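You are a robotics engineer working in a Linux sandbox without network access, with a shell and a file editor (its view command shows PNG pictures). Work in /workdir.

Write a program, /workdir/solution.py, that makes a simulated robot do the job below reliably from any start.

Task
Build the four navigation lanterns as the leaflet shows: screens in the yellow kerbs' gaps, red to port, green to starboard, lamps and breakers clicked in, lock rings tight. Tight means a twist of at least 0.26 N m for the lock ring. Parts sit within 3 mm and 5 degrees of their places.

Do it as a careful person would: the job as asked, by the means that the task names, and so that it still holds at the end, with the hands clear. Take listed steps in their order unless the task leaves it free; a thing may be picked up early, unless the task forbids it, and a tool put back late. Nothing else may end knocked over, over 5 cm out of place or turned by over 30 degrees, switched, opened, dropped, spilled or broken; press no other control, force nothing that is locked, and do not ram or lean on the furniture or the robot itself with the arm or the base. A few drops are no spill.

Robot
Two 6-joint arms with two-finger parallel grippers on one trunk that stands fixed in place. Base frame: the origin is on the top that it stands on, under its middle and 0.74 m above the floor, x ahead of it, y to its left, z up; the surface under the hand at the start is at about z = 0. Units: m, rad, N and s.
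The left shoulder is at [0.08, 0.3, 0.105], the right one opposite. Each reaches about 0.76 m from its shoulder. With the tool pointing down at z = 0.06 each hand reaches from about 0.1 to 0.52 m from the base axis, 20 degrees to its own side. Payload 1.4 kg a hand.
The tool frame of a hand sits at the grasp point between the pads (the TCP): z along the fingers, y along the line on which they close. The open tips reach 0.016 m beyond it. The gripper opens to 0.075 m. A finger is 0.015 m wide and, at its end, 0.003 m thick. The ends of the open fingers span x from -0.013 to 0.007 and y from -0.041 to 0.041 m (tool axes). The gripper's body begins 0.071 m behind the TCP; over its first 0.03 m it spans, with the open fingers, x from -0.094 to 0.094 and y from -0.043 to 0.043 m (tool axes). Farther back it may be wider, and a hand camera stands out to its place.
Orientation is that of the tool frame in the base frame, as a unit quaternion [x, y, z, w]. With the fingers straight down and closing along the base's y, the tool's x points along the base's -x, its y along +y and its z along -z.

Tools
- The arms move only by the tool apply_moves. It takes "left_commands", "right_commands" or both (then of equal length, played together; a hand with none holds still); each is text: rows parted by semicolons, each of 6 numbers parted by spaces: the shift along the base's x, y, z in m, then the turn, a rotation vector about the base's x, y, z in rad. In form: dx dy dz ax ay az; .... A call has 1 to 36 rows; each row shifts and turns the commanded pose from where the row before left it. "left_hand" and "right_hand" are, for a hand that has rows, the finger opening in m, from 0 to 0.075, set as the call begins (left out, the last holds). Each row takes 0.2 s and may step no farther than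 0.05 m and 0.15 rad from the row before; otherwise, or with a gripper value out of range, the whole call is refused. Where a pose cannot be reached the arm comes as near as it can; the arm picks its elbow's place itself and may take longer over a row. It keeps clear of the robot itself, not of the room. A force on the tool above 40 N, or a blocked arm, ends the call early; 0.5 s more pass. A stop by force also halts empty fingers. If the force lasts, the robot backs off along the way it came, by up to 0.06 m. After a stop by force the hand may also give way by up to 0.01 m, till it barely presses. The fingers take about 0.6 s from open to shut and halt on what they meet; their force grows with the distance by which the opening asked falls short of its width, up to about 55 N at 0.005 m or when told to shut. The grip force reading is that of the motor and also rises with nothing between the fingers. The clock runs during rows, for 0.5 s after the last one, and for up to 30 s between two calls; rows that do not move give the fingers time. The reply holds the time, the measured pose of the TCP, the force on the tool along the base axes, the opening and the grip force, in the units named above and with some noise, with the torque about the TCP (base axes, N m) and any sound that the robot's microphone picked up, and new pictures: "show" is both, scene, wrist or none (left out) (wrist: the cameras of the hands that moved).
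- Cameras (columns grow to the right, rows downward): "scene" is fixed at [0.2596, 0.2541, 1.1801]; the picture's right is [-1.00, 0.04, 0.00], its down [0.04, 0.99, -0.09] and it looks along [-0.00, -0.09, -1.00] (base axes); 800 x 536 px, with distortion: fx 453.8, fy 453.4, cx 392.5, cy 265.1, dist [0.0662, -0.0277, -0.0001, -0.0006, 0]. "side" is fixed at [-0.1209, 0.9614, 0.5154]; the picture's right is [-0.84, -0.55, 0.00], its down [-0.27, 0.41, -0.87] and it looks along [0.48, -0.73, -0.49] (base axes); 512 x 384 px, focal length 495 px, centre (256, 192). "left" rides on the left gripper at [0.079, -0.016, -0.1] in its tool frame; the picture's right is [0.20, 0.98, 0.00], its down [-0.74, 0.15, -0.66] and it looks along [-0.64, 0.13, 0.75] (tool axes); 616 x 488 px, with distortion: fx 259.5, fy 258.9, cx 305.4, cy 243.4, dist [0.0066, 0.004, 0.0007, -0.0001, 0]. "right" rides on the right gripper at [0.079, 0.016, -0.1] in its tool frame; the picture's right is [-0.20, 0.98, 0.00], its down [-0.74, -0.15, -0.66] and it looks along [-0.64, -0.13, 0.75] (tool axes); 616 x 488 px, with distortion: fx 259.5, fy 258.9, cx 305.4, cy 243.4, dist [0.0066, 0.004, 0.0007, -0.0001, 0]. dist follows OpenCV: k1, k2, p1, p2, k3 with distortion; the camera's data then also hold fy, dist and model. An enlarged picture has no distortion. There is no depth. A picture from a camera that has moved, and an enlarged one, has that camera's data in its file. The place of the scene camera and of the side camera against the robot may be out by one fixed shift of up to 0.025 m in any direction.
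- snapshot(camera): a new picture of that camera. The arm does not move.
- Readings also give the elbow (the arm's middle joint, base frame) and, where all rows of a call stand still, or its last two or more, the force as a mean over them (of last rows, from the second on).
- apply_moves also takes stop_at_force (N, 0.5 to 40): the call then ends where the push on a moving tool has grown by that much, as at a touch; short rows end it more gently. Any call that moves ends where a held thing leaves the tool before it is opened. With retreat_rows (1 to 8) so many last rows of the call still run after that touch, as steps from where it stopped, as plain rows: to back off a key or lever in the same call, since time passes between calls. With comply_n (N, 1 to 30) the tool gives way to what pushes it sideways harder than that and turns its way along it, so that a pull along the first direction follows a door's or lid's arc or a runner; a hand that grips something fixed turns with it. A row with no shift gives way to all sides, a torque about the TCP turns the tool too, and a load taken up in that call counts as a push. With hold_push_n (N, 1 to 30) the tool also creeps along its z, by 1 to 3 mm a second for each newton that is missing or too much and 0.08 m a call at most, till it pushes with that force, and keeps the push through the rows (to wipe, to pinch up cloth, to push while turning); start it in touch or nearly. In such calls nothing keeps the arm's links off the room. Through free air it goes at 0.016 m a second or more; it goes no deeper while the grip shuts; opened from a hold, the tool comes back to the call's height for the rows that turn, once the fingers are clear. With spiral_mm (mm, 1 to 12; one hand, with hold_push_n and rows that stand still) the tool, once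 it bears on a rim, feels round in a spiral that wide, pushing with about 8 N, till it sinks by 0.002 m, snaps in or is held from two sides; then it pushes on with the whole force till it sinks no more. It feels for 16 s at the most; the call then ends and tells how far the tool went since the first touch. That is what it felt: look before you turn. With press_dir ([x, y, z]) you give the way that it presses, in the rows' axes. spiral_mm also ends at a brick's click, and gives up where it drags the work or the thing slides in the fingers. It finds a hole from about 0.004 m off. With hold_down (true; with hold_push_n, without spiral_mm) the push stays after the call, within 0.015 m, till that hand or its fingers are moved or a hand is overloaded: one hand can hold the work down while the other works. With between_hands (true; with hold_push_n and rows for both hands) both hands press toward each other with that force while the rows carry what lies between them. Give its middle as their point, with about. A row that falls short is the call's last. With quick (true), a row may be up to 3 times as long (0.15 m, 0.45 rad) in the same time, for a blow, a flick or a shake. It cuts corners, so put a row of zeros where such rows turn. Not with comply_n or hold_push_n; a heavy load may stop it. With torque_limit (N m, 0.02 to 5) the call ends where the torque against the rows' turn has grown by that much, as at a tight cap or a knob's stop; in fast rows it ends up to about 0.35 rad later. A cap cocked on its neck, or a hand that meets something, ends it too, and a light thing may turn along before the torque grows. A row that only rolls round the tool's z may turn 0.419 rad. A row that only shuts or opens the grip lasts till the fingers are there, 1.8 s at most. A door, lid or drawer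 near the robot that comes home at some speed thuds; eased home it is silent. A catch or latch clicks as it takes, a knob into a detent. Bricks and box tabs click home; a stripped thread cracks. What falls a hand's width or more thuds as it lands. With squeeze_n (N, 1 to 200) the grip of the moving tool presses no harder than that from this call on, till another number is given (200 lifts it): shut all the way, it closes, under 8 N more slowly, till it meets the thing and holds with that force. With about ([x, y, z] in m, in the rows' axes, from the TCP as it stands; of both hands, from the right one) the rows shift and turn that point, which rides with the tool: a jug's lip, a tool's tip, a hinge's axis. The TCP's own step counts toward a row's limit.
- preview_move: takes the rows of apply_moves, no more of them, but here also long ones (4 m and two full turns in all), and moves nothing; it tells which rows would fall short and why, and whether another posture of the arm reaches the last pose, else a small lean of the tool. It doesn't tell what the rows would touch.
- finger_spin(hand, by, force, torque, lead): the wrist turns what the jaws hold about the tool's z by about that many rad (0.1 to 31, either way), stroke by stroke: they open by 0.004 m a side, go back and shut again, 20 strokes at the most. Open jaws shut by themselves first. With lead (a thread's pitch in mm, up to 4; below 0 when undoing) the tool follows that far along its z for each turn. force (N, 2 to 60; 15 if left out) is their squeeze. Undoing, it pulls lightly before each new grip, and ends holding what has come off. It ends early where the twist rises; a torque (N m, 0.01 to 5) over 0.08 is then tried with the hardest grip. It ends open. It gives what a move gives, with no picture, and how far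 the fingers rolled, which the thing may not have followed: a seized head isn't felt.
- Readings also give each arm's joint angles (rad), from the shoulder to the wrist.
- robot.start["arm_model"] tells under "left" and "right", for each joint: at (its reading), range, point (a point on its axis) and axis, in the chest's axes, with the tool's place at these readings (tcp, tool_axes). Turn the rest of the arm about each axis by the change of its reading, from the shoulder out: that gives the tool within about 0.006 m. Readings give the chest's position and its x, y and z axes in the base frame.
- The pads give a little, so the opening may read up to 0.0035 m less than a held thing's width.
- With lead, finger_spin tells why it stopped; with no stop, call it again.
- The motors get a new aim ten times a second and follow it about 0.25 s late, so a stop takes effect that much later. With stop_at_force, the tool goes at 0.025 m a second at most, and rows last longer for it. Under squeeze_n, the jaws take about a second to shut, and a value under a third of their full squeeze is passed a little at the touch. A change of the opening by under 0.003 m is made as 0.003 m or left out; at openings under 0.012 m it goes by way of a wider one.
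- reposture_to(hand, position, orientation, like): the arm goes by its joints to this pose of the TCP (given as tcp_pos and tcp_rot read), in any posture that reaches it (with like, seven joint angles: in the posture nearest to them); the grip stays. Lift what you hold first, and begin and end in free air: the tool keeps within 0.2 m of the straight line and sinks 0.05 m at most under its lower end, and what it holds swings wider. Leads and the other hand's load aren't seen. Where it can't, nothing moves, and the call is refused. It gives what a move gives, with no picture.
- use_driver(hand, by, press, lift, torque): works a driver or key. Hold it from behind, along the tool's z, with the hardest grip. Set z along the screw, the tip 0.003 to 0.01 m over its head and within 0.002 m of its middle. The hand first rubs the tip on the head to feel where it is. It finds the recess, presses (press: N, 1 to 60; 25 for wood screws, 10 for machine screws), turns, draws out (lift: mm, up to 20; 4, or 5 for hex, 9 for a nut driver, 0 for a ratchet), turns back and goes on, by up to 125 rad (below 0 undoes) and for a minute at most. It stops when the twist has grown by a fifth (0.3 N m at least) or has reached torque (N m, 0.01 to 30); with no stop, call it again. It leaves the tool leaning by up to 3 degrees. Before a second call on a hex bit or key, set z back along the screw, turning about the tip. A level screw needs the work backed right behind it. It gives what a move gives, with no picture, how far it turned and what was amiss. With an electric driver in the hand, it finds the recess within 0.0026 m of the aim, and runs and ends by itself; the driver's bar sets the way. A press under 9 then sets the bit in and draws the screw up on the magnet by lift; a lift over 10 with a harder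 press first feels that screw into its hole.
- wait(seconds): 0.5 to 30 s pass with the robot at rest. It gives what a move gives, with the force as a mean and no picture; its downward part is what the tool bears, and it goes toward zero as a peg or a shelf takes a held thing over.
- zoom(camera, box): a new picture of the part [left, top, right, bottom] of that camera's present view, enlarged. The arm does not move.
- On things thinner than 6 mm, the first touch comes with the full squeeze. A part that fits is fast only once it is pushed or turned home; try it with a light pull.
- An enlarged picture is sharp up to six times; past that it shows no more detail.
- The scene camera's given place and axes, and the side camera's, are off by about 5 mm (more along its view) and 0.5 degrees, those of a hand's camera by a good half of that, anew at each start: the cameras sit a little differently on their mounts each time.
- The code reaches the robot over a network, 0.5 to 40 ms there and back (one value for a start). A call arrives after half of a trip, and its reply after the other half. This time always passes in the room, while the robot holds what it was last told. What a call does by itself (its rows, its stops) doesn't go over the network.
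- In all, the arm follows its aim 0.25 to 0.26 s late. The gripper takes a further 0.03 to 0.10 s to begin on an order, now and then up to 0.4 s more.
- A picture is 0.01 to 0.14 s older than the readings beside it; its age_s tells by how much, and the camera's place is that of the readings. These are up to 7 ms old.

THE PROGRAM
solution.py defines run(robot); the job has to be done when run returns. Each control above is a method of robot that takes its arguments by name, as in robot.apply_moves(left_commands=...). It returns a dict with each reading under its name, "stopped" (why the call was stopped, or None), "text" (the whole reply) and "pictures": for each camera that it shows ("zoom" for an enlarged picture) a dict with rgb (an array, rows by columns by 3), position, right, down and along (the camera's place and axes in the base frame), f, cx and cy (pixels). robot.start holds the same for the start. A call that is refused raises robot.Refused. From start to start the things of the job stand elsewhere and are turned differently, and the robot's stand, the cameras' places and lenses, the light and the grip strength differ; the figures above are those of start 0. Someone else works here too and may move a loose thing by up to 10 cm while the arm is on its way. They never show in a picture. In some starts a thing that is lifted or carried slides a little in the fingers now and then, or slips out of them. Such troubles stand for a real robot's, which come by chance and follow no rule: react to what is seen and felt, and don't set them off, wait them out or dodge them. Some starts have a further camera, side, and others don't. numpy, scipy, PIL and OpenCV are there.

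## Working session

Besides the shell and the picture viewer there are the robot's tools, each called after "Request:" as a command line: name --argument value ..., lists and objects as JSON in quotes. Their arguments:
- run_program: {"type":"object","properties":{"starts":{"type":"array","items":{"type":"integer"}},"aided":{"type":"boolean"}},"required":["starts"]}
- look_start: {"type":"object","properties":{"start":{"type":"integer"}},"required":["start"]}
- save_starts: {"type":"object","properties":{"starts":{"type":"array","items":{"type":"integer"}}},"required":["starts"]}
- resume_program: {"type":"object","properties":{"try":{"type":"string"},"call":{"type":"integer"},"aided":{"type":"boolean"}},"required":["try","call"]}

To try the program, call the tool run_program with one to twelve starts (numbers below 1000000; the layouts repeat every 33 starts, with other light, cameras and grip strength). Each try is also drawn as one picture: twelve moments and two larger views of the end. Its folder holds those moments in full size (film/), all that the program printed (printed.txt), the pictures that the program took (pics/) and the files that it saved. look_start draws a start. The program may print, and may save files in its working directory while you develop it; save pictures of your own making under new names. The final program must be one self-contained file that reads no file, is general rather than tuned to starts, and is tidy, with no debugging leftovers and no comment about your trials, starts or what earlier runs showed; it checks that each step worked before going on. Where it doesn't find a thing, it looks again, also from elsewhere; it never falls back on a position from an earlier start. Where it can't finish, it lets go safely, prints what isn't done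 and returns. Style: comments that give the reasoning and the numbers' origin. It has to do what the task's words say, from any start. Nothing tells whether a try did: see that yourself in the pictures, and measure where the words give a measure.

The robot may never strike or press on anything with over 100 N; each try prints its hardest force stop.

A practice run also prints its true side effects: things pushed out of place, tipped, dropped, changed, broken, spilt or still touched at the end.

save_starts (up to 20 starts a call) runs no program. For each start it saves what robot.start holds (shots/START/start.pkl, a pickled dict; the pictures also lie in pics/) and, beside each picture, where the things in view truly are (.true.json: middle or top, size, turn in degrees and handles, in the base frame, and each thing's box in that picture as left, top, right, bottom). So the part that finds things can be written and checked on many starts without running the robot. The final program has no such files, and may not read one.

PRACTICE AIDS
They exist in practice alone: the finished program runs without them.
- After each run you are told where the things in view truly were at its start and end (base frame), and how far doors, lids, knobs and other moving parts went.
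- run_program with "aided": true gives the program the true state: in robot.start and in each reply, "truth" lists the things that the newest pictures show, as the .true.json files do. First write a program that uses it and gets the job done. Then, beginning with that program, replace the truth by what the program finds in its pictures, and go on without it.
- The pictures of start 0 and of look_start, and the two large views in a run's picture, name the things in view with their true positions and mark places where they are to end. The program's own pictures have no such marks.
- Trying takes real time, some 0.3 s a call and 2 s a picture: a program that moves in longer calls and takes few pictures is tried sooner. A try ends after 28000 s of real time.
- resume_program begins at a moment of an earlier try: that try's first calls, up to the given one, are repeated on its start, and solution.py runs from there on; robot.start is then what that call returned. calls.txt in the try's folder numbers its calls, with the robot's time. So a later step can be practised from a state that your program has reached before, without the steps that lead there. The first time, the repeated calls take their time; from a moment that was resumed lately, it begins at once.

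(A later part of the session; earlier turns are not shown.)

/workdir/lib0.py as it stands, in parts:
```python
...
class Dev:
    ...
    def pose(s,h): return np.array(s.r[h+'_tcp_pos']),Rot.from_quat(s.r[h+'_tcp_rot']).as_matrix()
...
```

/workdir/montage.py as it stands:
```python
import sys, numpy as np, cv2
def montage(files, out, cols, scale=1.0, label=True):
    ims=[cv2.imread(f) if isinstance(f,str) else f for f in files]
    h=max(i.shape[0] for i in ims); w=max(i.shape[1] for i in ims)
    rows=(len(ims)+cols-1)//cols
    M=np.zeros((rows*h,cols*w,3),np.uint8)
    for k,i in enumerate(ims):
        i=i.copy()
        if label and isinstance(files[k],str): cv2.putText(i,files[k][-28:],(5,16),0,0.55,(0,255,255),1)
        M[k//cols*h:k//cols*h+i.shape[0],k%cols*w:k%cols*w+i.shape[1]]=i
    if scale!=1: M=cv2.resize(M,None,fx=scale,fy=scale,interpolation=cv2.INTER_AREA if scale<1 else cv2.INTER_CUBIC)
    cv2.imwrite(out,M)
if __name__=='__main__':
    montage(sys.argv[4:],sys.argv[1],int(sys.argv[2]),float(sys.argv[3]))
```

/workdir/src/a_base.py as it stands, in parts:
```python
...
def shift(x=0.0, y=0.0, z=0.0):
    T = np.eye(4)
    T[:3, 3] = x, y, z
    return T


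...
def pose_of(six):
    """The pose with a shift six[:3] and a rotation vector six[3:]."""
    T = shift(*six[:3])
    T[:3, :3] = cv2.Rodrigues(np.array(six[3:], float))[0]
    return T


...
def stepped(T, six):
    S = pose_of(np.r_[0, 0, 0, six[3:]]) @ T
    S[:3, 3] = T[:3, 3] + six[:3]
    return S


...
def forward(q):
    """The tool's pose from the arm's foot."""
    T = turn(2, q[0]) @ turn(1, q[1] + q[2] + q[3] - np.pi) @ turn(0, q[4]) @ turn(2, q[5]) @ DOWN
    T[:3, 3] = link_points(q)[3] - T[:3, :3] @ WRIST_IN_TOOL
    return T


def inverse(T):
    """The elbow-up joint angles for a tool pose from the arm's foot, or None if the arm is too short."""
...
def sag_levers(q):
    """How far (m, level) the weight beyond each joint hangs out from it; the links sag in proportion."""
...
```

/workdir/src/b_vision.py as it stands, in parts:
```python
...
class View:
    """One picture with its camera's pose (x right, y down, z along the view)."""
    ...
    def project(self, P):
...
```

```bash
cd /workdir && cat src/c_models.py dev.py t3.py lib0.py
```

```text
# ------------------------------------------------------------------------------------------- the bar and its parts
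# Sizes in mm, measured with these same edge fits from many sides. The bar's frame lies on the bench midway between
# the lanterns: x points away from the labels, y toward port.

BOARD_TOP, FOOT_TOP, NECK_TOP, COLLAR_TOP, HOLDER_TOP = 18 * MM, 25.7 * MM, 35.8 * MM, 41.2 * MM, 29.9 * MM
BOARD = (-89 * MM, 39 * MM, -184 * MM, 184 * MM)
STATION_Y = np.array([135, 45, -45, -135]) * MM  # port, masthead, stern, starboard
HOLDER_X = -56 * MM
# Each yellow kerb's middle and half width; a screen stands opposite, with 4 degrees of play at either end.
KERBS = np.array([(56.25, 52.1), (0, 108.2), (180, 63.2), (-56.25, 52.1)]) * DEG

LAMP = Shape(Tube(0, 7.5, 0, 16, rims='b'), Tube(0, 9, 16, 42))
WIDE_SCREEN = Shape(Tube(13, 17, 0, 36, half=123.75))
MEDIUM_SCREEN = Shape(Tube(13, 17, 0, 36, half=112.5))
NARROW_SCREEN = Shape(Tube(13, 17, 0, 36, half=67.5))
LENS = Shape(Tube(0, 24, 0, 3), Tube(0, 21, 3, 48.5, rims='t'), Tube(0, 19.5, 48.5, 50, rims='t'))
RING = Shape(Tube(22, 29, 0, 14))
BREAKER = Shape(Block(4, 15, 0, 10), Block(8, 20, 10, 34))


class Bar:
    """The bar's edges, each with the colour step from outside to inside, and the parts that stand on it."""

    PALE, YELLOW, BLACK = np.array([0, 0.6, 0.8]), np.array([0.45, 0.35, -0.82]), np.array([-0.9, 0.1, 0.4])
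    BRIGHT, BROWN = np.full(3, 0.577), np.array([0, -0.8, -0.6])
    ANY, FAR, NEAR = 0, 1, -1  # a top rim is an outline only on its far side, a bottom rim on its near side

    def __init__(self):
        self.standing = []
        edges = [(rectangle(*BOARD, BOARD_TOP, 8 * MM), self.BROWN, self.FAR)]
        for y, (middle, half) in zip(STATION_Y, KERBS):
            holder = (HOLDER_X - 9 * MM, HOLDER_X + 9 * MM, -15 * MM, 15 * MM)
            kerb = (middle - half, middle + half)
            for (P, T), step, side in (
                    (rectangle(-85.5 * MM, -70.4 * MM, -42 * MM, 42 * MM, BOARD_TOP, 3.5 * MM), self.PALE, self.ANY),
                    (arc(29.9 * MM, BOARD_TOP, 4 * MM), self.PALE, self.NEAR),
                    (arc(29.9 * MM, FOOT_TOP, 4 * MM), self.PALE, self.FAR),
                    (arc(24.5 * MM, NECK_TOP, 5 * MM), self.BRIGHT, self.ANY),
                    (arc(8.25 * MM, COLLAR_TOP, 2.5 * MM), -self.BRIGHT, self.ANY),
                    (arc(12 * MM, COLLAR_TOP, 2.5 * MM, *kerb), -self.YELLOW, self.ANY),
                    (arc(17 * MM, COLLAR_TOP, 2.5 * MM, *kerb), self.YELLOW, self.FAR),
                    (rectangle(*holder, HOLDER_TOP, 3 * MM), self.BLACK, self.FAR),
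                    (rectangle(*holder, BOARD_TOP, 3 * MM), self.BLACK, self.NEAR)):
                edges.append(((P + [0, y, 0], T), step, side))
        self.points, self.tangents = joined([edge for edge, _, _ in edges])
        self.steps = np.concatenate([np.tile(step, (len(edge[0]), 1)) for edge, step, _ in edges])
        self.sides = np.concatenate([np.full(len(edge[0]), side) for edge, _, side in edges])
        self.lantern = Shape(Tube(0, 29.9, 0, FOOT_TOP / MM), Tube(0, 24.5, 0, NECK_TOP / MM),
                             Tube(8.25, 12, 0, COLLAR_TOP / MM))
        self.holder = Block(18, 30, 0, HOLDER_TOP / MM)

    def contains(self, P, margin):
        """Whether points lie in a lantern's base or a breaker's holder."""
        nearest = STATION_Y[np.clip(np.round((STATION_Y[0] - P[..., 1]) / 0.09), 0, 3).astype(int)]
        Q = P - nearest[..., None] * [0, 1, 0]
        return self.lantern.contains(Q, margin) | self.holder.contains(Q - [HOLDER_X, 0, 0], margin)

    def wires(self, eye):
        outward = np.c_[self.tangents[:, 1], -self.tangents[:, 0], np.zeros(len(self.points))]
        facing = (outward * unit(eye - self.points)).sum(axis=1)
        seen = (self.sides == self.ANY) | (self.sides * facing < -0.05)
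        seen[seen] = ~self.contains(sight_lines(self.points[seen], eye, 0.04), -0.5 * MM).any(axis=1)
        return self.points[seen], self.tangents[seen], self.steps[seen]


# ---------------------------------------------------------------------------------------------------- the hand
# In the tool's frame. A finger is a wedge: its front edge runs straight at x = 7 mm, its tip is a 10 mm flat at
# z = 16 mm, and its back slopes up to the slide. Rows: z, x of the back, thickness (mm).

FINGER = np.array([(16, -3, 3), (-10, -22, 7), (-35, -44, 18), (-52, -75, 25), (-57, -94, 25), (-75, -94, 25)]) * MM
FINGER_FRONT = 7 * MM
PAD = np.array([1.0, 0.0, 9.0]) * MM  # the middle of the patch that grips
FULLY_OPEN = 0.075
SLIDE = np.array(list(itertools.product((-0.094, 0.01), (-0.043, 0.043), (-0.09, -0.062))))
CAMERA_CUBE = np.array([0.081, 0.0, -0.102])


def finger_pieces(opening):
    """The fingers and the slide as convex pieces, each given by its corners."""
    pieces = [SLIDE]
    for side, k in itertools.product((-1, 1), range(len(FINGER) - 1)):
        pieces.append(np.array([(x, side * (opening / 2 + y), z) for z, back, thick in FINGER[k:k + 2]
                                for x, y in ((FINGER_FRONT, 0), (FINGER_FRONT, thick), (back, 0), (back, thick / 2))]))
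    return pieces


def in_fingers(P, opening, margin):
    """Whether points (tool frame) lie in a finger."""
    z, out = P[..., 2], np.abs(P[..., 1]) - opening / 2
    back, thick = (np.interp(-z, -FINGER[:, 0], FINGER[:, k]) for k in (1, 2))
    return ((z < FINGER[0, 0] + margin) & (P[..., 0] < FINGER_FRONT + margin) & (P[..., 0] > back - margin)
            & (out > -margin) & (out < thick + margin))


def hand_balls(side, opening):
    """Balls (x, y, z, radius) that outline the hand: fingers, slide, motors, camera stalk and camera."""
    balls = []
    for z in np.array([16, 8, 0, -10, -22, -35, -45, -57]) * MM:
        back, thick = (np.interp(-z, -FINGER[:, 0], FINGER[:, k]) for k in (1, 2))
        for sign, x in itertools.product((-1, 1), np.linspace(back, FINGER_FRONT, 2 + int(-back / 0.02))):
            balls += [(x, sign * opening / 2, z, 0), (x, sign * (opening / 2 + thick), z, 0)]
    balls += [(x, y, -0.072, 0.01) for x in np.linspace(-0.086, 0.002, 5) for y in (-0.035, -0.012, 0.012, 0.035)]
    balls += [(-0.044, 0, -0.11, 0.04), (-0.044, 0, -0.166, 0.07)]
    camera = CAMERA_CUBE + [0, -0.016 if side == 'left' else 0.016, 0]
    balls += [(*(camera * [share, share, 1] - [0, 0, 0.008]), 0.008) for share in (0.2, 0.45, 0.7)] + [(*camera, 0.02)]
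    return np.array(balls)


class OpenFingertips:
    """The outline of the fully open fingers' ends, dark against whatever lies behind them."""

    def __init__(self):
        outline = np.array([(7, 51.9, -28), (7, 44.3, -10), (7, 40.3, 15.6), (7, 37.5, 16), (-3, 37.5, 15.2),
                            (-16, 38.6, -2)]) * MM
        one = joined([segment(a, b, (0.3 if i == 2 else 1.5) * MM)
                      for i, (a, b) in enumerate(zip(outline, outline[1:]))])
        self.points, self.tangents = joined([one, (one[0] * [1, -1, 1], one[1] * [-1, 1, -1])])

    def wires(self, eye):
        return self.points, self.tangents, np.tile(Bar.BRIGHT, (len(self.points), 1))

import pickle,glob,json,sys,os
exec(''.join(open(f).read() for f in sorted(glob.glob('/workdir/src/[a-y]_*.py'))))
np.set_printoptions(precision=2,suppress=True,linewidth=190)
from montage import montage
def draw(view,shape,T,hidden=None,im=None,col=(0,255,0),k=2):
    if im is None: im=cv2.resize((255*(view.rgb[:,:,::-1]/255.)**.7).astype(np.uint8),None,fx=k,fy=k,interpolation=cv2.INTER_CUBIC)
    for a in outline_in(view,shape,T,hidden)[1]: cv2.circle(im,tuple(np.round((a+.5)*k-.5).astype(int)),1,col,-1)
    return im
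def show6(T): 
    s=six_of(T);return np.r_[s[:3]*1000,s[3:]/DEG]
from dev import *
L=pickle.load(open('runs/006_start0/log.pkl','rb'))
L5=pickle.load(open('runs/005_start0/log.pkl','rb'))
def tool(l):
    h=l['cam'];T=shift(*l['r'][h+'_tcp_pos']);T[:3,:3]=Rotation.from_quat(l['r'][h+'_tcp_rot']).as_matrix();return T
mount={h:pose_of(np.mean([six_of(inv(tool(l))@View(l['pic']).pose) for l in L5 if l['cam']==h],0)) for h in FOOT}
F=OpenFingertips()
def go(vs,h):
    for v in vs: v.pose=mount[h]
    s,d=best_shift(vs[0],F,np.eye(4),.008)
    T=slid(vs[0],np.eye(4),d,PAD,False)
    f=fit_pose(vs,F,T,np.eye(4),[.004]*3+[.003]*3,[.003,.002,.001,.0005,.0005],expected=np.eye(4))
    print(h,round(s,2),round(f.support,2),show6(inv(f.pose)));return f
v=View(L[2]['pic']);f=go([v],'left');cv2.imwrite('tmp/a.png',draw(v,F,f.pose))
for h in FOOT:
    V=[View(l['pic']) for l in L5 if l['cam']==h and l['pic']['f']<270]
    for k in range(0,30,10): go(V[k:k+8],h)
for s in range(6):
    st=pickle.load(open(f'shots/{s}/start.pkl','rb'))
    for h in FOOT: go([View(st['pictures'][h])],h)
import numpy as np, pickle
from scipy.spatial.transform import Rotation as Rot
np.set_printoptions(precision=4,suppress=True,linewidth=170)
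def rot(v): return Rot.from_rotvec(v).as_matrix()
def Rx(a): return rot([a,0,0])
def Ry(a): return rot([0,a,0])
def Rz(a): return rot([0,0,a])
def logr(R): return Rot.from_matrix(R).as_rotvec()
DOWN=np.diag([-1.,1,-1])
BASE={'left':np.array([.06,.3,0]),'right':np.array([.06,-.3,0])}
L1=.264;L2=np.hypot(.245,.06);A2=np.arctan2(.06,.245);L3=.074;WR=np.array([-.044,0,-.1662])
LO=np.array([-2.58,-1.535,.035,-1.535,-1.535,-2.059]);HI=np.array([2.58,2.059,3.054,1.535,1.535,2.059])
def fk(h,q):
    Z=Rz(q[0]);a=q[1];b=a+q[2]-np.pi/2;c=b+q[3]-np.pi/2
    w=np.array([.02+L1*np.sin(a)+L2*np.cos(b-A2)-L3*np.sin(c),0,.105+L1*np.cos(a)-L2*np.sin(b-A2)-L3*np.cos(c)])
    R=Z@Ry(c)@Rx(q[4])@Rz(q[5])@DOWN
    return BASE[h]+Z@w-R@WR,R
def ik(h,p,R):
    w=p+R@WR-BASE[h];y=np.arctan2(w[1],w[0])
    c,t,s=Rot.from_matrix(Rz(-y)@R@DOWN).as_euler('YXZ')
    r=np.hypot(w[0],w[1])-.02+L3*np.sin(c);z=w[2]-.105+L3*np.cos(c);d=np.hypot(r,z)
    if d>L1+L2-1e-3 or d<.05: return None
    a=np.arctan2(r,z)-np.arccos((L1*L1+d*d-L2*L2)/(2*L1*d))
    e=np.pi-np.arccos((L1*L1+L2*L2-d*d)/(2*L1*L2))+A2
    return np.array([y,a,e,c+np.pi-a-e,t,s])
def okq(q,m=0.0): return q is not None and (q>LO+m).all() and (q<HI-m).all()
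def joints(r,h):
    j=r[h+'_joint angles'];s=1 if h=='left' else -1
    return np.array([-s*j[0],j[1],j[3],j[4],s*(j[5]-np.pi/2),s*j[6]])
class Dev:
    def __init__(s,robot):
        s.robot=robot;s.r=robot.start;s.cmd={h:s.pose(h) for h in BASE};s.log=[]
    def pose(s,h): return np.array(s.r[h+'_tcp_pos']),Rot.from_quat(s.r[h+'_tcp_rot']).as_matrix()
    def send(s,h,path,pad=0,grip=None,**k):
        rows=[];p,R=s.cmd[h]
        for p2,R2 in path:
            n=max(1,int(np.ceil(max(np.linalg.norm(p2-p)/.045,np.linalg.norm(logr(R2@R.T))/.14))))
            rows+=[np.r_[p2-p,logr(R2@R.T)]/n]*n;p,R=p2,R2
        rows+=[np.zeros(6)]*pad
        s.cmd[h]=(p,R)
        while rows:
            a={h+'_commands':';'.join(' '.join(f'{v:.6f}' for v in x) for x in rows[:36])};rows=rows[36:]
            if grip is not None:a[h+'_hand']=grip
            s.r=s.robot.apply_moves(**a,**k)
            if s.r['stopped'] or 'reach' in s.r['text']: print('STOP',s.r['text']);s.cmd[h]=s.pose(h);break
        return s.r
    def line(s,h,p,R=None,n=1,**k):
        p0,R0=s.cmd[h];R=R0 if R is None else R;p=np.array(p,float);w=logr(R@R0.T)
        return s.send(h,[(p0+(p-p0)*t,rot(w*t)@R0) for t in np.linspace(0,1,n+1)[1:]],**k)
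    def go(s,h,p,R,**k):
        q=ik(h,np.array(p,float),R)
        if not okq(q): print('unreachable',h,p,q);return None
        return s.goq(h,q,**k)
    def goq(s,h,q,**k):
        q0=ik(h,*s.cmd[h]);n=int(np.abs(q-q0).max()/.09)+1
        return s.send(h,[fk(h,q0+(q-q0)*t) for t in np.linspace(0,1,n+1)[1:]],**k)
    def shot(s,h,box=None,tag=''):
        z=s.robot.snapshot(camera=h) if box is None else s.robot.zoom(camera=h,box=[int(b) for b in box])
        p=list(z['pictures'].values())[0]
        s.log.append(dict(cam=h,tag=tag,pic=p,r={k:v for k,v in s.r.items() if k!='pictures'},truth=z.get('truth')))
        return p
    def save(s): pickle.dump(s.log,open('log.pkl','wb'))
def uvof(p,P):
    d=np.array(P)-p['position']; z=d@p['along']
    return np.array([p['f']*(d@p['right'])/z+p['cx'],p['f']*(d@p['down'])/z+p['cy']])
```

```bash
cd /workdir && sed -i 's/return self.points, self.tangents, np.tile(Bar.BRIGHT, (len(self.points), 1))/return self.points, self.tangents, np.tile(-Bar.BRIGHT, (len(self.points), 1))/' src/c_models.py && python3 t3.py; cat common.py montage.py errm.py
```

```text
left 0.71 0.62 [ 1.86  0.61 -2.77  0.11  0.01 -0.05]
left 0.53 0.67 [ 2.02  0.56 -2.81  0.14  0.16 -0.06]
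left 0.82 0.74 [ 2.07  0.54 -2.86  0.18  0.16 -0.03]
left 0.82 0.73 [ 2.08  0.57 -2.91  0.17  0.18 -0.  ]
right 0.8 0.76 [-1.35 -2.72  1.53  0.17  0.05 -0.21]
right 0.67 0.73 [-1.35 -2.7   1.56  0.16  0.06 -0.21]
right 0.78 0.76 [-1.27 -2.67  1.36  0.15  0.08 -0.2 ]
left 0.79 0.76 [ 1.73  0.75 -2.06  0.02  0.02 -0.01]
right 0.65 0.76 [-1.43 -2.65  1.63  0.08  0.   -0.07]
left 0.83 0.8 [ 2.71  1.01 -1.74 -0.01  0.02  0.03]
right 0.64 0.76 [-4.58 -1.09  7.15 -0.04  0.05  0.01]
left 0.58 0.79 [-5.82  2.49  4.34  0.03  0.03 -0.01]
right 0.71 0.79 [-2.23 -0.18  5.88 -0.07  0.05  0.03]
left 0.82 0.77 [ 2.37 -0.86  1.89 -0.04  0.05  0.04]
right 0.79 0.78 [-0.11 -0.04  1.78  0.07  0.03 -0.07]
left 0.79 0.77 [ 2.86 -0.42 -1.47 -0.06  0.02  0.04]
right 0.75 0.81 [ 1.36  0.79 -4.95  0.02  0.   -0.04]
left 0.78 0.8 [ 4.6  -2.42 -0.99  0.02  0.06 -0.01]
right 0.81 0.79 [ 2.36 -0.11  0.51 -0.03  0.04  0.01]
import numpy as np, cv2, pickle, json, glob
def load_start(s): return pickle.load(open(f'/workdir/shots/{s}/start.pkl','rb'))
def load_true(s,cam='scene'): return json.load(open(f'/workdir/shots/{s}/pics/000_{cam}.true.json'))['things']
def load_pic(path):
    d=json.load(open(path.replace('.png','.json')))
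    for k in ('position','right','down','along'): d[k]=np.array(d[k],float)
    d['rgb']=cv2.imread(path)[:,:,::-1].copy()
    return d
def project(p,P):
    P=np.asarray(P,float); sh=P.shape[:-1]
    d=P.reshape(-1,3)-p['position']
    z=d@p['along']; x=d@p['right']/z; y=d@p['down']/z
    if p.get('dist') is not None:
        k1,k2,p1,p2,k3=p['dist']; r2=x*x+y*y
        g=1+k1*r2+k2*r2*r2+k3*r2**3
        x,y=x*g+2*p1*x*y+p2*(r2+2*x*x), y*g+p1*(r2+2*y*y)+2*p2*x*y
    return np.stack([p['f']*x+p['cx'],p.get('fy',p['f'])*y+p['cy']],-1).reshape(sh+(2,))
def topview(p,x0,x1,y0,y1,res,z=0.0):
    xs=np.arange(x1,x0,-res); ys=np.arange(y1,y0,-res)
    X,Y=np.meshgrid(xs,ys,indexing='ij')
    uv=project(p,np.stack([X,Y,np.full_like(X,z)],-1)).astype(np.float32)
    return cv2.remap(p['rgb'],uv[...,0],uv[...,1],cv2.INTER_CUBIC)
from scipy.spatial.transform import Rotation as Rot
from scipy.optimize import least_squares
def moved(p,x):
    R=Rot.from_rotvec(x[3:6]).as_matrix();q=dict(p)
    q['position']=p['position']+x[:3]
    for k in('right','down','along'):q[k]=R@p[k]
    return q
def hull_pts(t):
    c=np.array(t['centre']);a=np.linspace(0,2*np.pi,48)
    if 'lens' in t['name']: return np.vstack([c+np.c_[r*np.cos(a),r*np.sin(a),0*a+z] for r,z in((.024,-.025),(.021,.025))])
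    if 'ring' in t['name']: return np.vstack([c+np.c_[r*np.cos(a),r*np.sin(a),0*a+z] for r,z in((.029,-.007),(.029,.007))])
def true_scene(s):
    p=load_start(s)['pictures']['scene'];T=[t for t in load_true(s) if 'box' in t]
    def res(x):
        q=moved(p,x);o=[]
        for t in T:
            b=t['box'];u=np.array([(b[0]+b[2])/2,(b[1]+b[3])/2]);h=hull_pts(t)
            if h is None: v=project(q,t['centre'])
            else: w=project(q,h);v=(w.min(0)+w.max(0))/2
            o+=list((u-v)*(1 if h is not None else .5))
        return np.r_[o,x[:3]/.03,x[3:]/.02]
    r=least_squares(res,np.zeros(6),loss='soft_l1',f_scale=.4,x_scale=.01);return r.x,np.median(np.abs(r.fun))
import sys, numpy as np, cv2
def montage(files, out, cols, scale=1.0, label=True):
    ims=[cv2.imread(f) if isinstance(f,str) else f for f in files]
    h=max(i.shape[0] for i in ims); w=max(i.shape[1] for i in ims)
    rows=(len(ims)+cols-1)//cols
    M=np.zeros((rows*h,cols*w,3),np.uint8)
    for k,i in enumerate(ims):
        i=i.copy()
        if label and isinstance(files[k],str): cv2.putText(i,files[k][-28:],(5,16),0,0.55,(0,255,255),1)
        M[k//cols*h:k//cols*h+i.shape[0],k%cols*w:k%cols*w+i.shape[1]]=i
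    if scale!=1: M=cv2.resize(M,None,fx=scale,fy=scale,interpolation=cv2.INTER_AREA if scale<1 else cv2.INTER_CUBIC)
    cv2.imwrite(out,M)
if __name__=='__main__':
    montage(sys.argv[4:],sys.argv[1],int(sys.argv[2]),float(sys.argv[3]))
from common import *
from lib0 import *
np.set_printoptions(precision=2,suppress=True,linewidth=190)
L=pickle.load(open('runs/005_start0/log.pkl','rb'));g,V=pickle.load(open('tmp/ba.pkl','rb'))
A=lambda p:Rot.from_matrix(np.array([p['right'],p['down'],p['along']]).T).as_matrix()
def frames(h,q):
    Z=Rz(q[0]);a=q[1];b=a+q[2]-np.pi/2;c=b+q[3]-np.pi/2
    P=[np.zeros(3),np.array([.02,0,.105])];P.append(P[1]+L1*np.array([np.sin(a),0,np.cos(a)]));P.append(P[2]+L2*np.array([np.cos(b-A2),0,-np.sin(b-A2)]));P.append(P[3]-L3*np.array([np.sin(c),0,np.cos(c)]));P.append(P[4])
    Ax=[[0,0,1],[0,1,0],[0,1,0],[0,1,0],Ry(c)[:,0],(Ry(c)@Rx(q[4]))[:,2]]
    return BASE[h]+np.array(P)@Z.T,np.array(Ax)@Z.T
def grav(h,q):
    P,Ax=frames(h,q);p,R=fk(h,q)
    ms=[(2,(P[1]+P[2])/2,1.2),(3,(P[2]+P[3])/2,1.0),(4,(P[3]+P[4])/2,.45),(5,P[4],.4),(6,p+R@[-.03,0,-.09],.6)]
    return np.array([sum(np.cross(c-P[j],[0,0,-9.81*m])@Ax[j] for n,c,m in ms if n>j) for j in range(6)])
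for h in BASE:
    D=[(L[k],q) for k,q in V if L[k]['cam']==h]
    mounts=[]
    for l,q in D:
        p=np.array(l['r'][h+'_tcp_pos']);R=Rot.from_quat(l['r'][h+'_tcp_rot']).as_matrix()
        mounts.append(np.r_[R.T@(l['pic']['position']-p),logr(R.T@A(l['pic']))])
    m=np.mean(mounts,0);print(h,'mount',m*1000,np.std(mounts,0)*1000);cp=m[:3];cR=rot(m[3:]);print((cR.T*1000))
    Q=[]
    for l,q in D:
        R=A(l['pic'])@cR.T;Q.append(ik(h,l['pic']['position']-R@cp,R))
    Q=np.array(Q);G=np.array([grav(h,q) for q in Q])
    def res(x,mode):
        o=[]
        for (l,t),q,gq in zip(D,Q,G):
            p,R=fk(h,q+x[:6]+(x[18:24]*gq if mode else 0))
            pc=p+R@(cp+x[6:9]);Rc=R@rot(x[9:12])@cR
            W=rot(x[15:18]);pc=W@(pc-BASE[h])+BASE[h]+x[12:15];Rc=W@Rc
            o.append(np.r_[(t['position']+.13*t['along']-pc-.13*Rc[:,2])*1000,np.degrees(logr(A(t)@Rc.T))*2])
        return np.r_[np.ravel(o),x[:6]/.1,x[6:9]/.01,x[9:12]/.02,x[12:15]/.01,x[15:18]/[.002,.002,.01],x[18:24]/.1]
    for mode in (0,1):
        r=least_squares(res,np.zeros(24),args=(mode,),loss='soft_l1',x_scale=.01);x=r.x;e=r.fun[:len(D)*6].reshape(-1,6)
        print('off',np.degrees(x[:6]),'cam',x[6:9]*1000,np.degrees(x[9:12]),'base',x[12:15]*1000,np.degrees(x[15:18]),'flex',np.degrees(x[18:]),'\n rms',e.std(0)/[1,1,1,2,2,2])
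    print(e[:15]/[1,1,1,2,2,2])
```

View /workdir/start0/pics/000_scene.png

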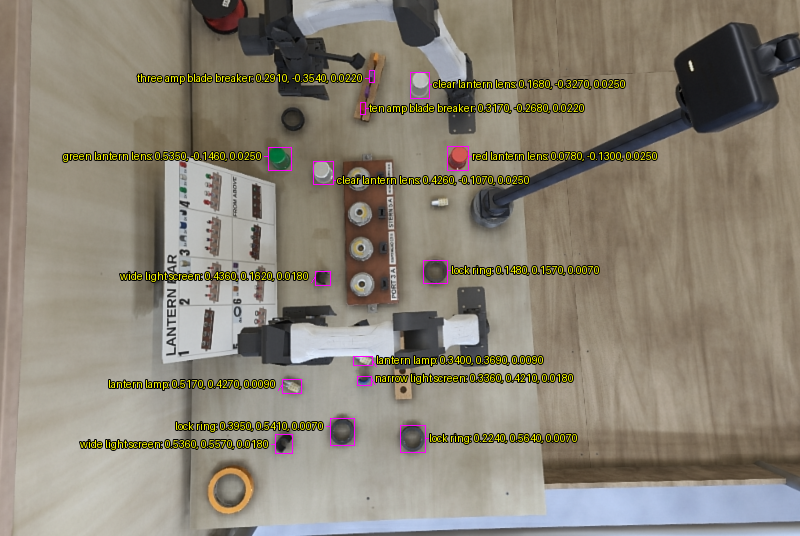

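View /workdir/start0/pics/000_side.png

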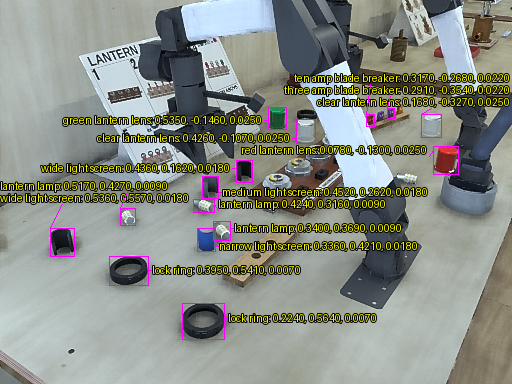

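```bash
cd /workdir && cat exp.py && cat > t4.py <<'E'
from dev import *
L=pickle.load(open('runs/006_start0/log.pkl','rb'))
for i,l in enumerate(L): print(i,l['cam'],l['tag'],round(l['pic']['f']))
ims=[(255*(l['pic']['rgb'][:,:,::-1]/255.)**.7).astype(np.uint8) for l in L if l['tag']=='part']
montage(ims,'tmp/a.png',4,.75)
E
python3 t4.py
```

```text
def run(robot):
    d=Dev(robot)
    sc=robot.start['pictures']['scene']
    h='left'
    d.go(h,[.4,.3,.25],Ry(-.8)@DOWN)
    for roll in (np.pi/2,0):
        R=Ry(-np.pi/2)@Rz(roll)@DOWN
        d.go(h,[.5,.33,.33],R,pad=2)
        u,v=uvof(sc,[.38,.33,.33]);d.shot('scene',[u-105,v-70,u+105,v+70])
    for w in (.075,.05,.03,.015,0.0):
        d.send(h,[],pad=4,grip=w);print(d.r['left_gripper_width'],d.r['left_finger_force']);d.shot(h,[200,150,420,324],'tips')
    d.shot('scene',[u-105,v-70,u+105,v+70])
    d.go(h,[.4,.3,.2],Ry(-.6)@DOWN,grip=.075)
    for h,P in (('left',(.436,.162,.018)),('left',(.336,.421,.018)),('left',(.34,.369,.009)),('left',(.395,.541,.007)),('left',(.452,.262,.018)),('right',(.426,-.107,.025)),('right',(.317,-.268,.022)),('right',(.535,-.146,.025))):
        P=np.array(P);n=0
        for yaw,tilt in ((0,.5),(1.3,.3),(-1.3,.3)):
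            v=P-BASE[h];R=Rz(np.arctan2(v[1],v[0])+yaw)@Ry(-tilt)@DOWN
            p=P-R@[-.01,0,.05];p[2]=max(p[2],.085)
            if d.go(h,p,R,pad=1) is None: continue
            f=d.shot(h);u,v=uvof(f,P);w=62
            d.shot(h,[max(0,u-w*1.26),max(0,v-w),u+w*1.26,v+w],'part')
        d.line(h,d.cmd[h][0]+[0,0,.02])
    d.save()
0 scene  1742
1 scene  1742
2 left tips 726
3 left tips 726
4 left tips 726
5 left tips 726
6 left tips 726
7 scene  1742
8 left  260
9 left part 1019
10 left  260
11 left part 1019
12 left  260
13 left part 1019
14 left  260
15 left part 1019
16 left  260
17 left part 1019
18 left  260
19 left part 1019
20 left  260
21 left part 1020
22 left  260
23 left part 1019
24 left  260
25 left part 1019
26 left  260
27 left part 1020
28 left  260
29 left part 1019
30 left  260
31 left part 1019
32 left  260
33 left part 1019
34 left  260
35 left part 1019
36 left  260
37 left part 1019
38 right  260
39 right part 1019
40 right  260
41 right part 1019
42 right  260
43 right part 1019
44 right  260
45 right part 1019
46 right  260
47 right part 1019
48 right  260
49 right part 1019
50 right  260
51 right part 1019
```

View /workdir/tmp/a.png

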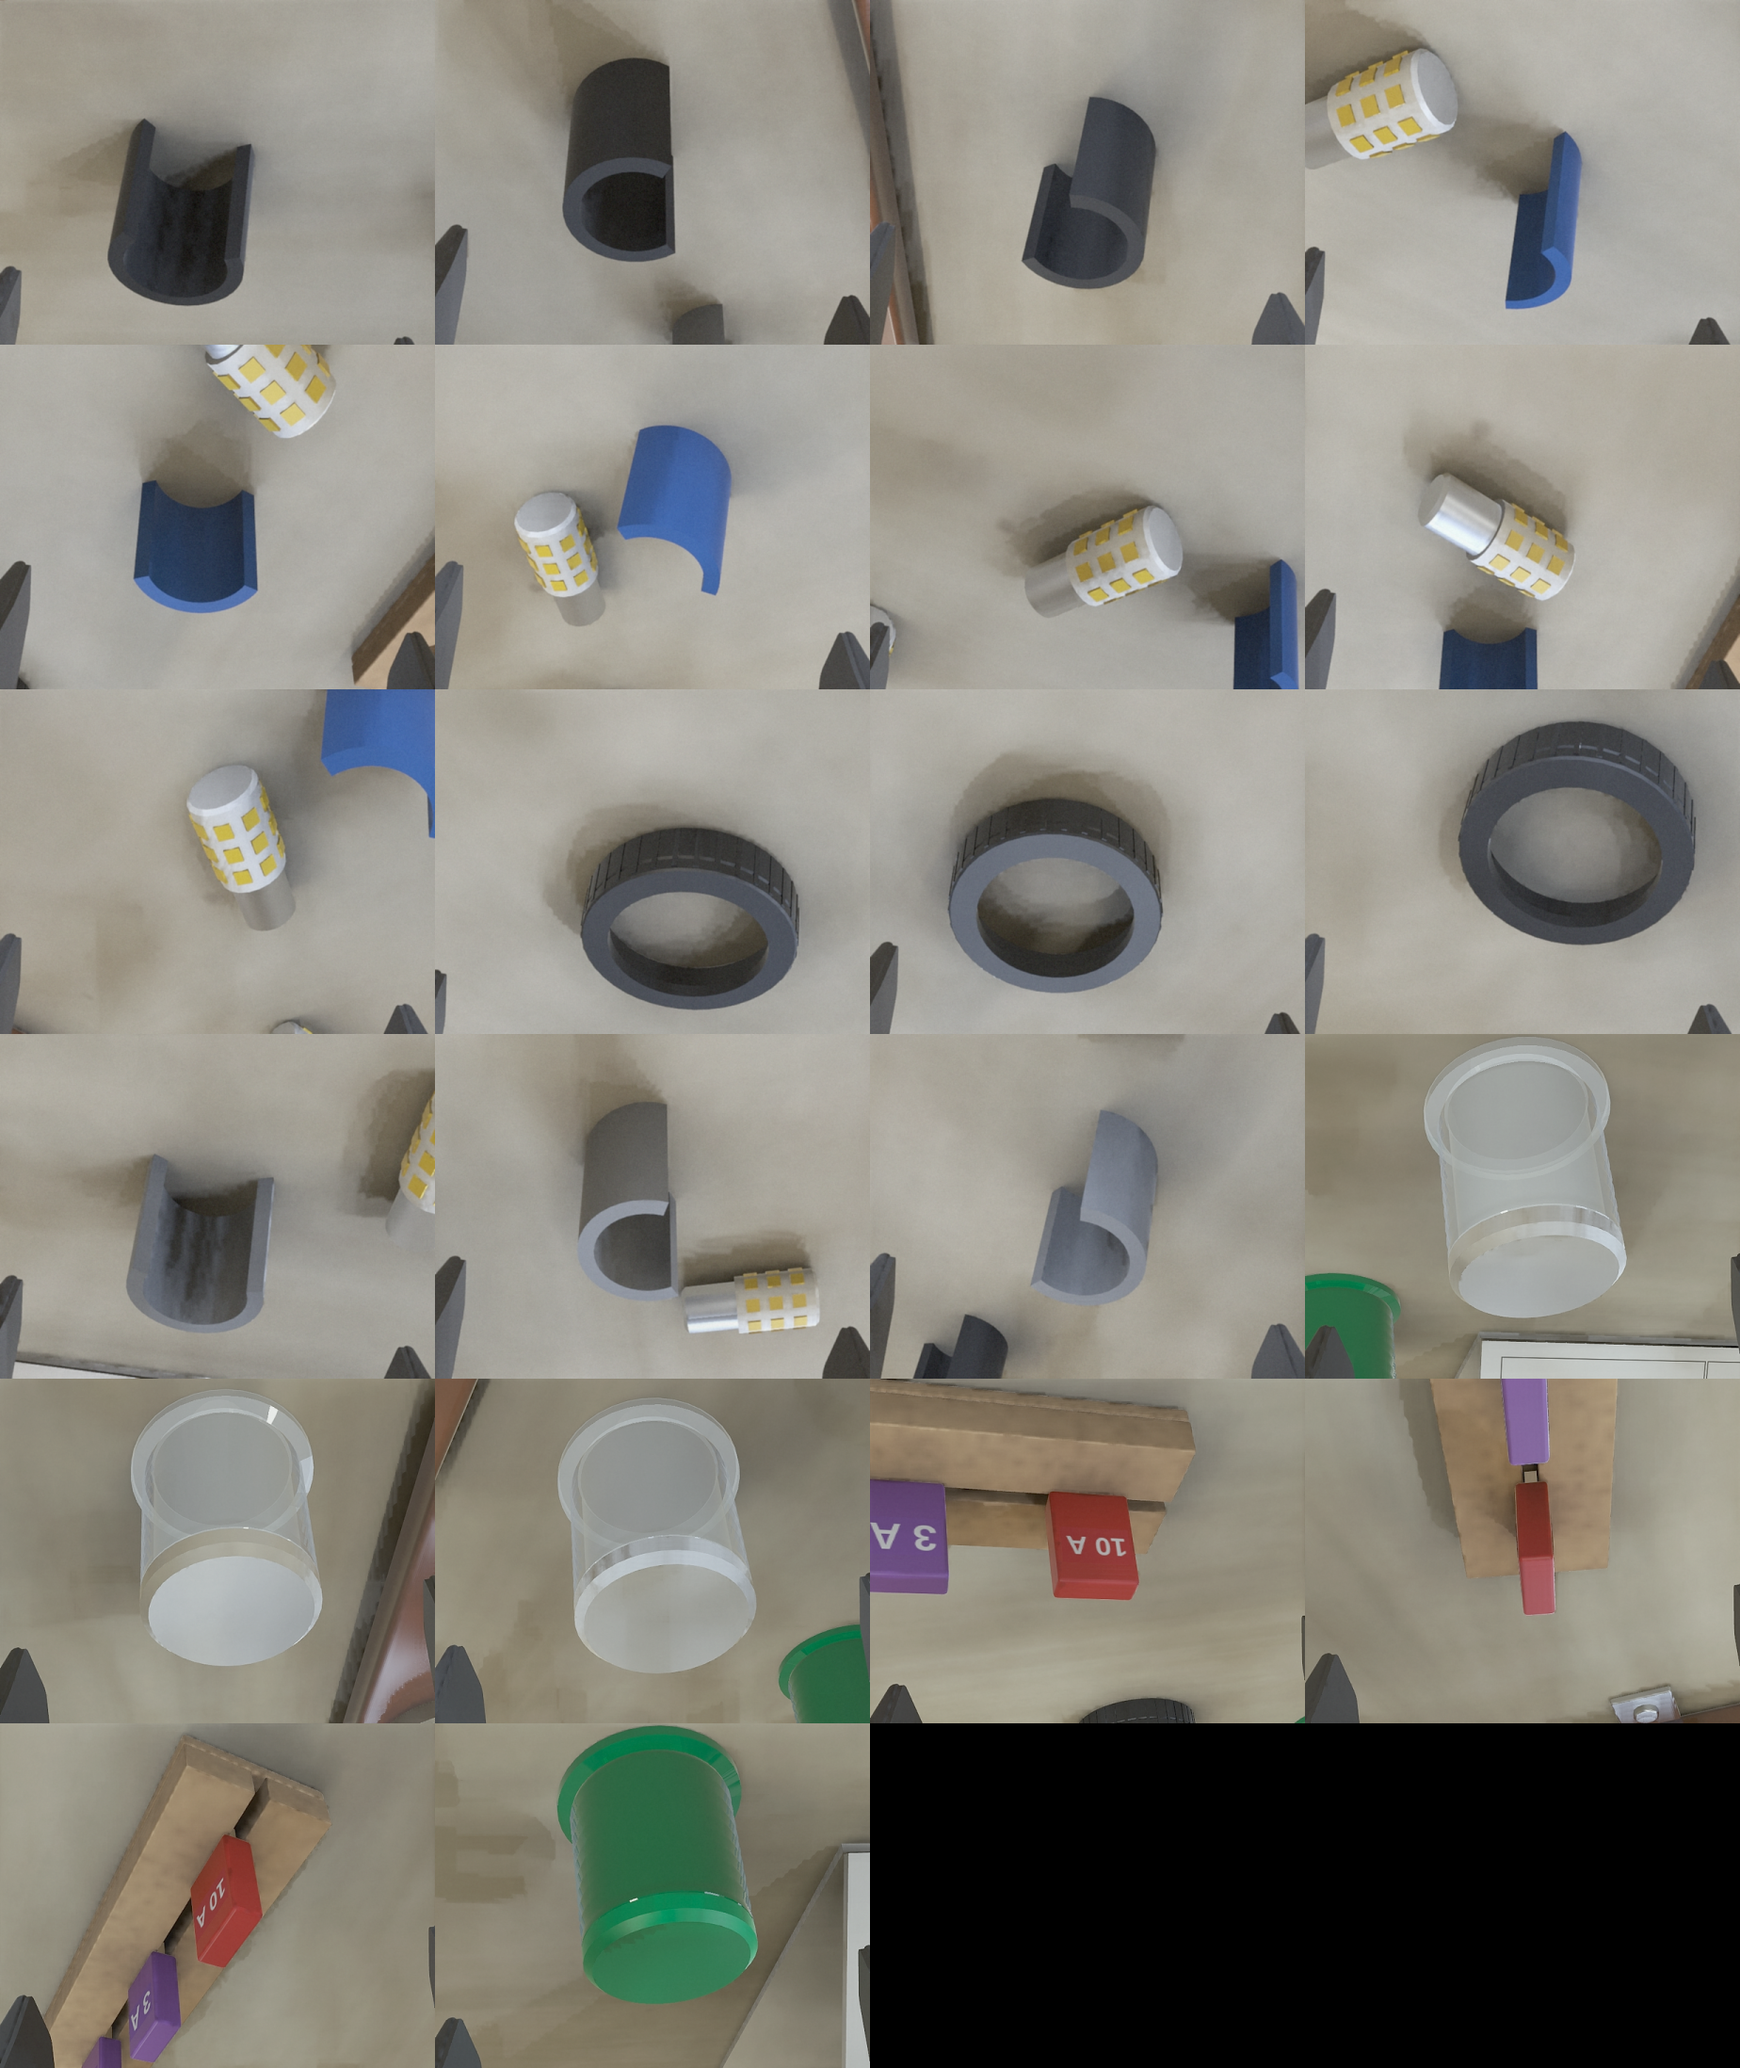

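```bash
cd /workdir && cat > src/d_arm.py <<'E'

# ---------------------------------------------------------------------------------------------------- the arms

class Rig:
    """The robot and its latest readings."""

    def __init__(self, robot):
        self.robot, self.readings = robot, dict(robot.start)

    def call(self, control, **arguments):
        reply = getattr(self.robot, control)(**arguments)
        self.readings.update(reply)
        return reply

    def picture(self, camera, box=None):
        if box is None:
            return View(self.call('snapshot', camera=camera)['pictures'][camera])
        return View(self.call('zoom', camera=camera, box=[int(round(edge)) for edge in box])['pictures']['zoom'])


def zoom_box(view, points, least):
    """A box of the picture's own proportions round some points, at least 1/`least` of the picture wide."""
    pixels = view.project(points)
    low, high = pixels.min(axis=0), pixels.max(axis=0)
    size = view.size * np.clip(((high - low) / view.size).max() * 1.25, 1 / least, 1)
    corner = np.clip((low + high - size) / 2, 0, view.size - size)
    return np.r_[corner, corner + size]


class Arm:
    """One arm with a model of how its readings err. Poses handed in and out are true poses in the world."""

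    # The model: joint offsets, sag (rad a metre of lever), the foot's pose, the camera's pose about the fingertips.
    OFFSETS, SAG, STAND, CAMERA = slice(0, 6), slice(6, 12), slice(12, 18), slice(18, 24)
    USUAL = np.r_[np.zeros(6), 0, 0.04, 0.03, 0.15, 0.15, 0, np.zeros(12)]
    SPREAD = np.r_[np.array([1, 1.5, 1.5, 3, 2, 2]) * DEG, 1e-4, 0.02, 0.03, 0.06, 0.06, 1e-4,
                   [15 * MM] * 3, 0.4 * DEG, 0.4 * DEG, 1 * DEG, [0.3 * MM] * 3, [0.4 * DEG] * 3]
    TIPS = shift(z=0.016)
    ROW_SHIFT, ROW_TURN = 0.045, 0.14  # a little under what one row may step

    def __init__(self, rig, side):
        self.rig, self.side = rig, side
        self.errors = self.USUAL.copy()
        self.sightings = []  # read joint angles, and the camera's true pose at them
        self.rest = np.zeros(6)  # what the latest sighting adds to the model, till the arm travels on
        self.aim = self.reading()
        self.opening = FULLY_OPEN
        self.mount = inv(shift(*FOOT[side]) @ self.aim) @ View(rig.readings['pictures'][side]).pose
        self.held = None

    def read(self, name):
        return self.rig.readings[f'{self.side}_{name}']

    def reading(self):
        """The tool's pose from the arm's foot, as the motors tell it."""
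        T = shift(*(self.read('tcp_pos') - FOOT[self.side]))
        T[:3, :3] = Rotation.from_quat(self.read('tcp_rot')).as_matrix()
        return T

    def joints(self):
        return inverse(self.reading())

    def stand(self, errors=None):
        return shift(*FOOT[self.side]) @ pose_of((self.errors if errors is None else errors)[self.STAND])

    def tool_at(self, q, errors=None):
        errors = self.errors if errors is None else errors
        return self.stand(errors) @ forward(q + errors[self.OFFSETS] + errors[self.SAG] * sag_levers(q))

    def camera_in_tool(self, errors=None):
        errors = self.errors if errors is None else errors
        return self.TIPS @ pose_of(errors[self.CAMERA]) @ inv(self.TIPS) @ self.mount

    def tool(self):
        return stepped(self.tool_at(self.joints()), self.rest)

    def joints_for(self, T):
        """The readings at which the tool truly has the pose T; None if the arm is too short."""
        true = inverse(inv(self.stand()) @ stepped(T, -self.rest))
        if true is None:
            return None
        q = true - self.errors[self.OFFSETS]
        for _ in range(2):
            q = true - self.errors[self.OFFSETS] - self.errors[self.SAG] * sag_levers(q)
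        return q

    # ---- looking

    def look(self, points=None, most=4.0):
        """A picture from the hand: the whole view, or up to `most` times enlarged round some points."""
        camera = self.tool() @ self.camera_in_tool()
        box = None
        if points is not None:
            whole = View(self.rig.robot.start['pictures'][self.side])
            whole.pose = camera
            box = zoom_box(whole, points, most)
        view = self.rig.picture(self.side, box)
        # An enlarged picture may look along an axis of its own, so only the arm's error is taken out of its pose.
        view.pose = self.tool() @ self.camera_in_tool() @ inv(shift(*FOOT[self.side]) @ self.reading()
                                                              @ self.given_mount) @ view.pose
        view.tool = self.tool()
        return view
E
python3 - <<'E'
import pickle,numpy as np
L=pickle.load(open('/workdir/runs/006_start0/log.pkl','rb'))
for k in (8,9,10,11): print({a:b for a,b in L[k]['pic'].items() if a!='rgb'})
print(L[9]['r'])
E
tail -5 runs/006_start0/calls.txt | cut -c1-300
```

```text
{'position': array([0.29  , 0.1964, 0.1379]), 'right': array([ 0.1625,  0.9817, -0.0987]), 'down': array([0.3616, 0.0338, 0.9317]), 'along': array([ 0.9181, -0.1871, -0.3496]), 'f': 259.5, 'cx': 305.4, 'cy': 243.4, 'fy': 258.9, 'dist': array([ 0.0066,  0.004 ,  0.0007, -0.0001,  0.    ]), 'model': 'radial', 'age_s': 0.074}
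{'position': array([0.29  , 0.1965, 0.1379]), 'right': array([ 0.1625,  0.9817, -0.0987]), 'down': array([0.3617, 0.0338, 0.9317]), 'along': array([ 0.9181, -0.1871, -0.3496]), 'f': 1018.6, 'cx': 299.6, 'cy': 583.3, 'age_s': 0.081}
{'position': array([0.3737, 0.0488, 0.1585]), 'right': array([-0.9086,  0.413 , -0.0636]), 'down': array([0.1719, 0.508 , 0.844 ]), 'along': array([ 0.3809,  0.7559, -0.5325]), 'f': 259.5, 'cx': 305.4, 'cy': 243.4, 'fy': 258.9, 'dist': array([ 0.0066,  0.004 ,  0.0007, -0.0001,  0.    ]), 'model': 'radial', 'age_s': 0.088}
{'position': array([0.3734, 0.0484, 0.1585]), 'right': array([-0.9081,  0.4141, -0.0634]), 'down': array([0.1727, 0.5078, 0.844 ]), 'along': array([ 0.3817,  0.7554, -0.5326]), 'f': 1018.6, 'cx': 315.3, 'cy': 524.5, 'age_s': 0.071}
{'stopped': None, 'text': "clock: 23.8\nleft_tcp_pos: [0.4064, 0.1727, 0.0884]\nleft_tcp_rot: [0.165, 0.954, -0.043, 0.247]\nleft_ft_force: [1.9, -1.7, 1.4]\nleft_moment: [0.0, 0.0, 0.04]\nleft_gripper_width: 0.0742\nleft_finger_force: 0.0\nleft_joint angles: [0.354, 0.089, 0.0, 1.913, 0.634, 1.576, 0.01]\nleft_elbow: [0.1009, 0.2848, 0.3681]\nright_tcp_pos: [0.3972, -0.2966, 0.1192]\nright_tcp_rot: [-0.001, 1.0, 0.002, -0.018]\nright_ft_force: [0.8, 0.6, -0.3]\nright_moment: [0.01, 0.02, -0.02]\nright_gripper_width: 0.0749\nright_finger_force: 0.0\nright_joint angles: [0.007, 0.464, 0.0, 1.281, 1.433, 1.566, 0.005]\nright_elbow: [0.198, -0.299, 0.3411]\nleft joints allow a turn about the tool's z of: [2.094, -2.094]\nchest position: [-0.0001, -0.0001, 0.1047]\nchest axes: [[1.0, 0.0, 0.0], [0.0, 1.0, 0.0], [0.0, 0.0, 1.0]]", 'clock': 23.8, 'left_tcp_pos': [0.4064, 0.1727, 0.0884], 'left_tcp_rot': [0.165, 0.954, -0.043, 0.247], 'left_ft_force': [1.9, -1.7, 1.4], 'left_moment': [0.0, 0.0, 0.04], 'left_gripper_width':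 0.0742, 'left_finger_force': 0.0, 'left_joint angles': [0.354, 0.089, 0.0, 1.913, 0.634, 1.576, 0.01], 'left_elbow': [0.1009, 0.2848, 0.3681], 'right_tcp_pos': [0.3972, -0.2966, 0.1192], 'right_tcp_rot': [-0.001, 1.0, 0.002, -0.018], 'right_ft_force': [0.8, 0.6, -0.3], 'right_moment': [0.01, 0.02, -0.02], 'right_gripper_width': 0.0749, 'right_finger_force': 0.0, 'right_joint angles': [0.007, 0.464, 0.0, 1.281, 1.433, 1.566, 0.005], 'right_elbow': [0.198, -0.299, 0.3411], "left joints allow a turn about the tool's z of": [2.094, -2.094], 'chest position': [-0.0001, -0.0001, 0.1047], 'chest axes': [[1.0, 0.0, 0.0], [0.0, 1.0, 0.0], [0.0, 0.0, 1.0]]}
87 129.8 s apply_moves
88 133.8 s apply_moves
89 133.8 s snapshot
90 133.8 s zoom
91 134.6 s apply_moves
```

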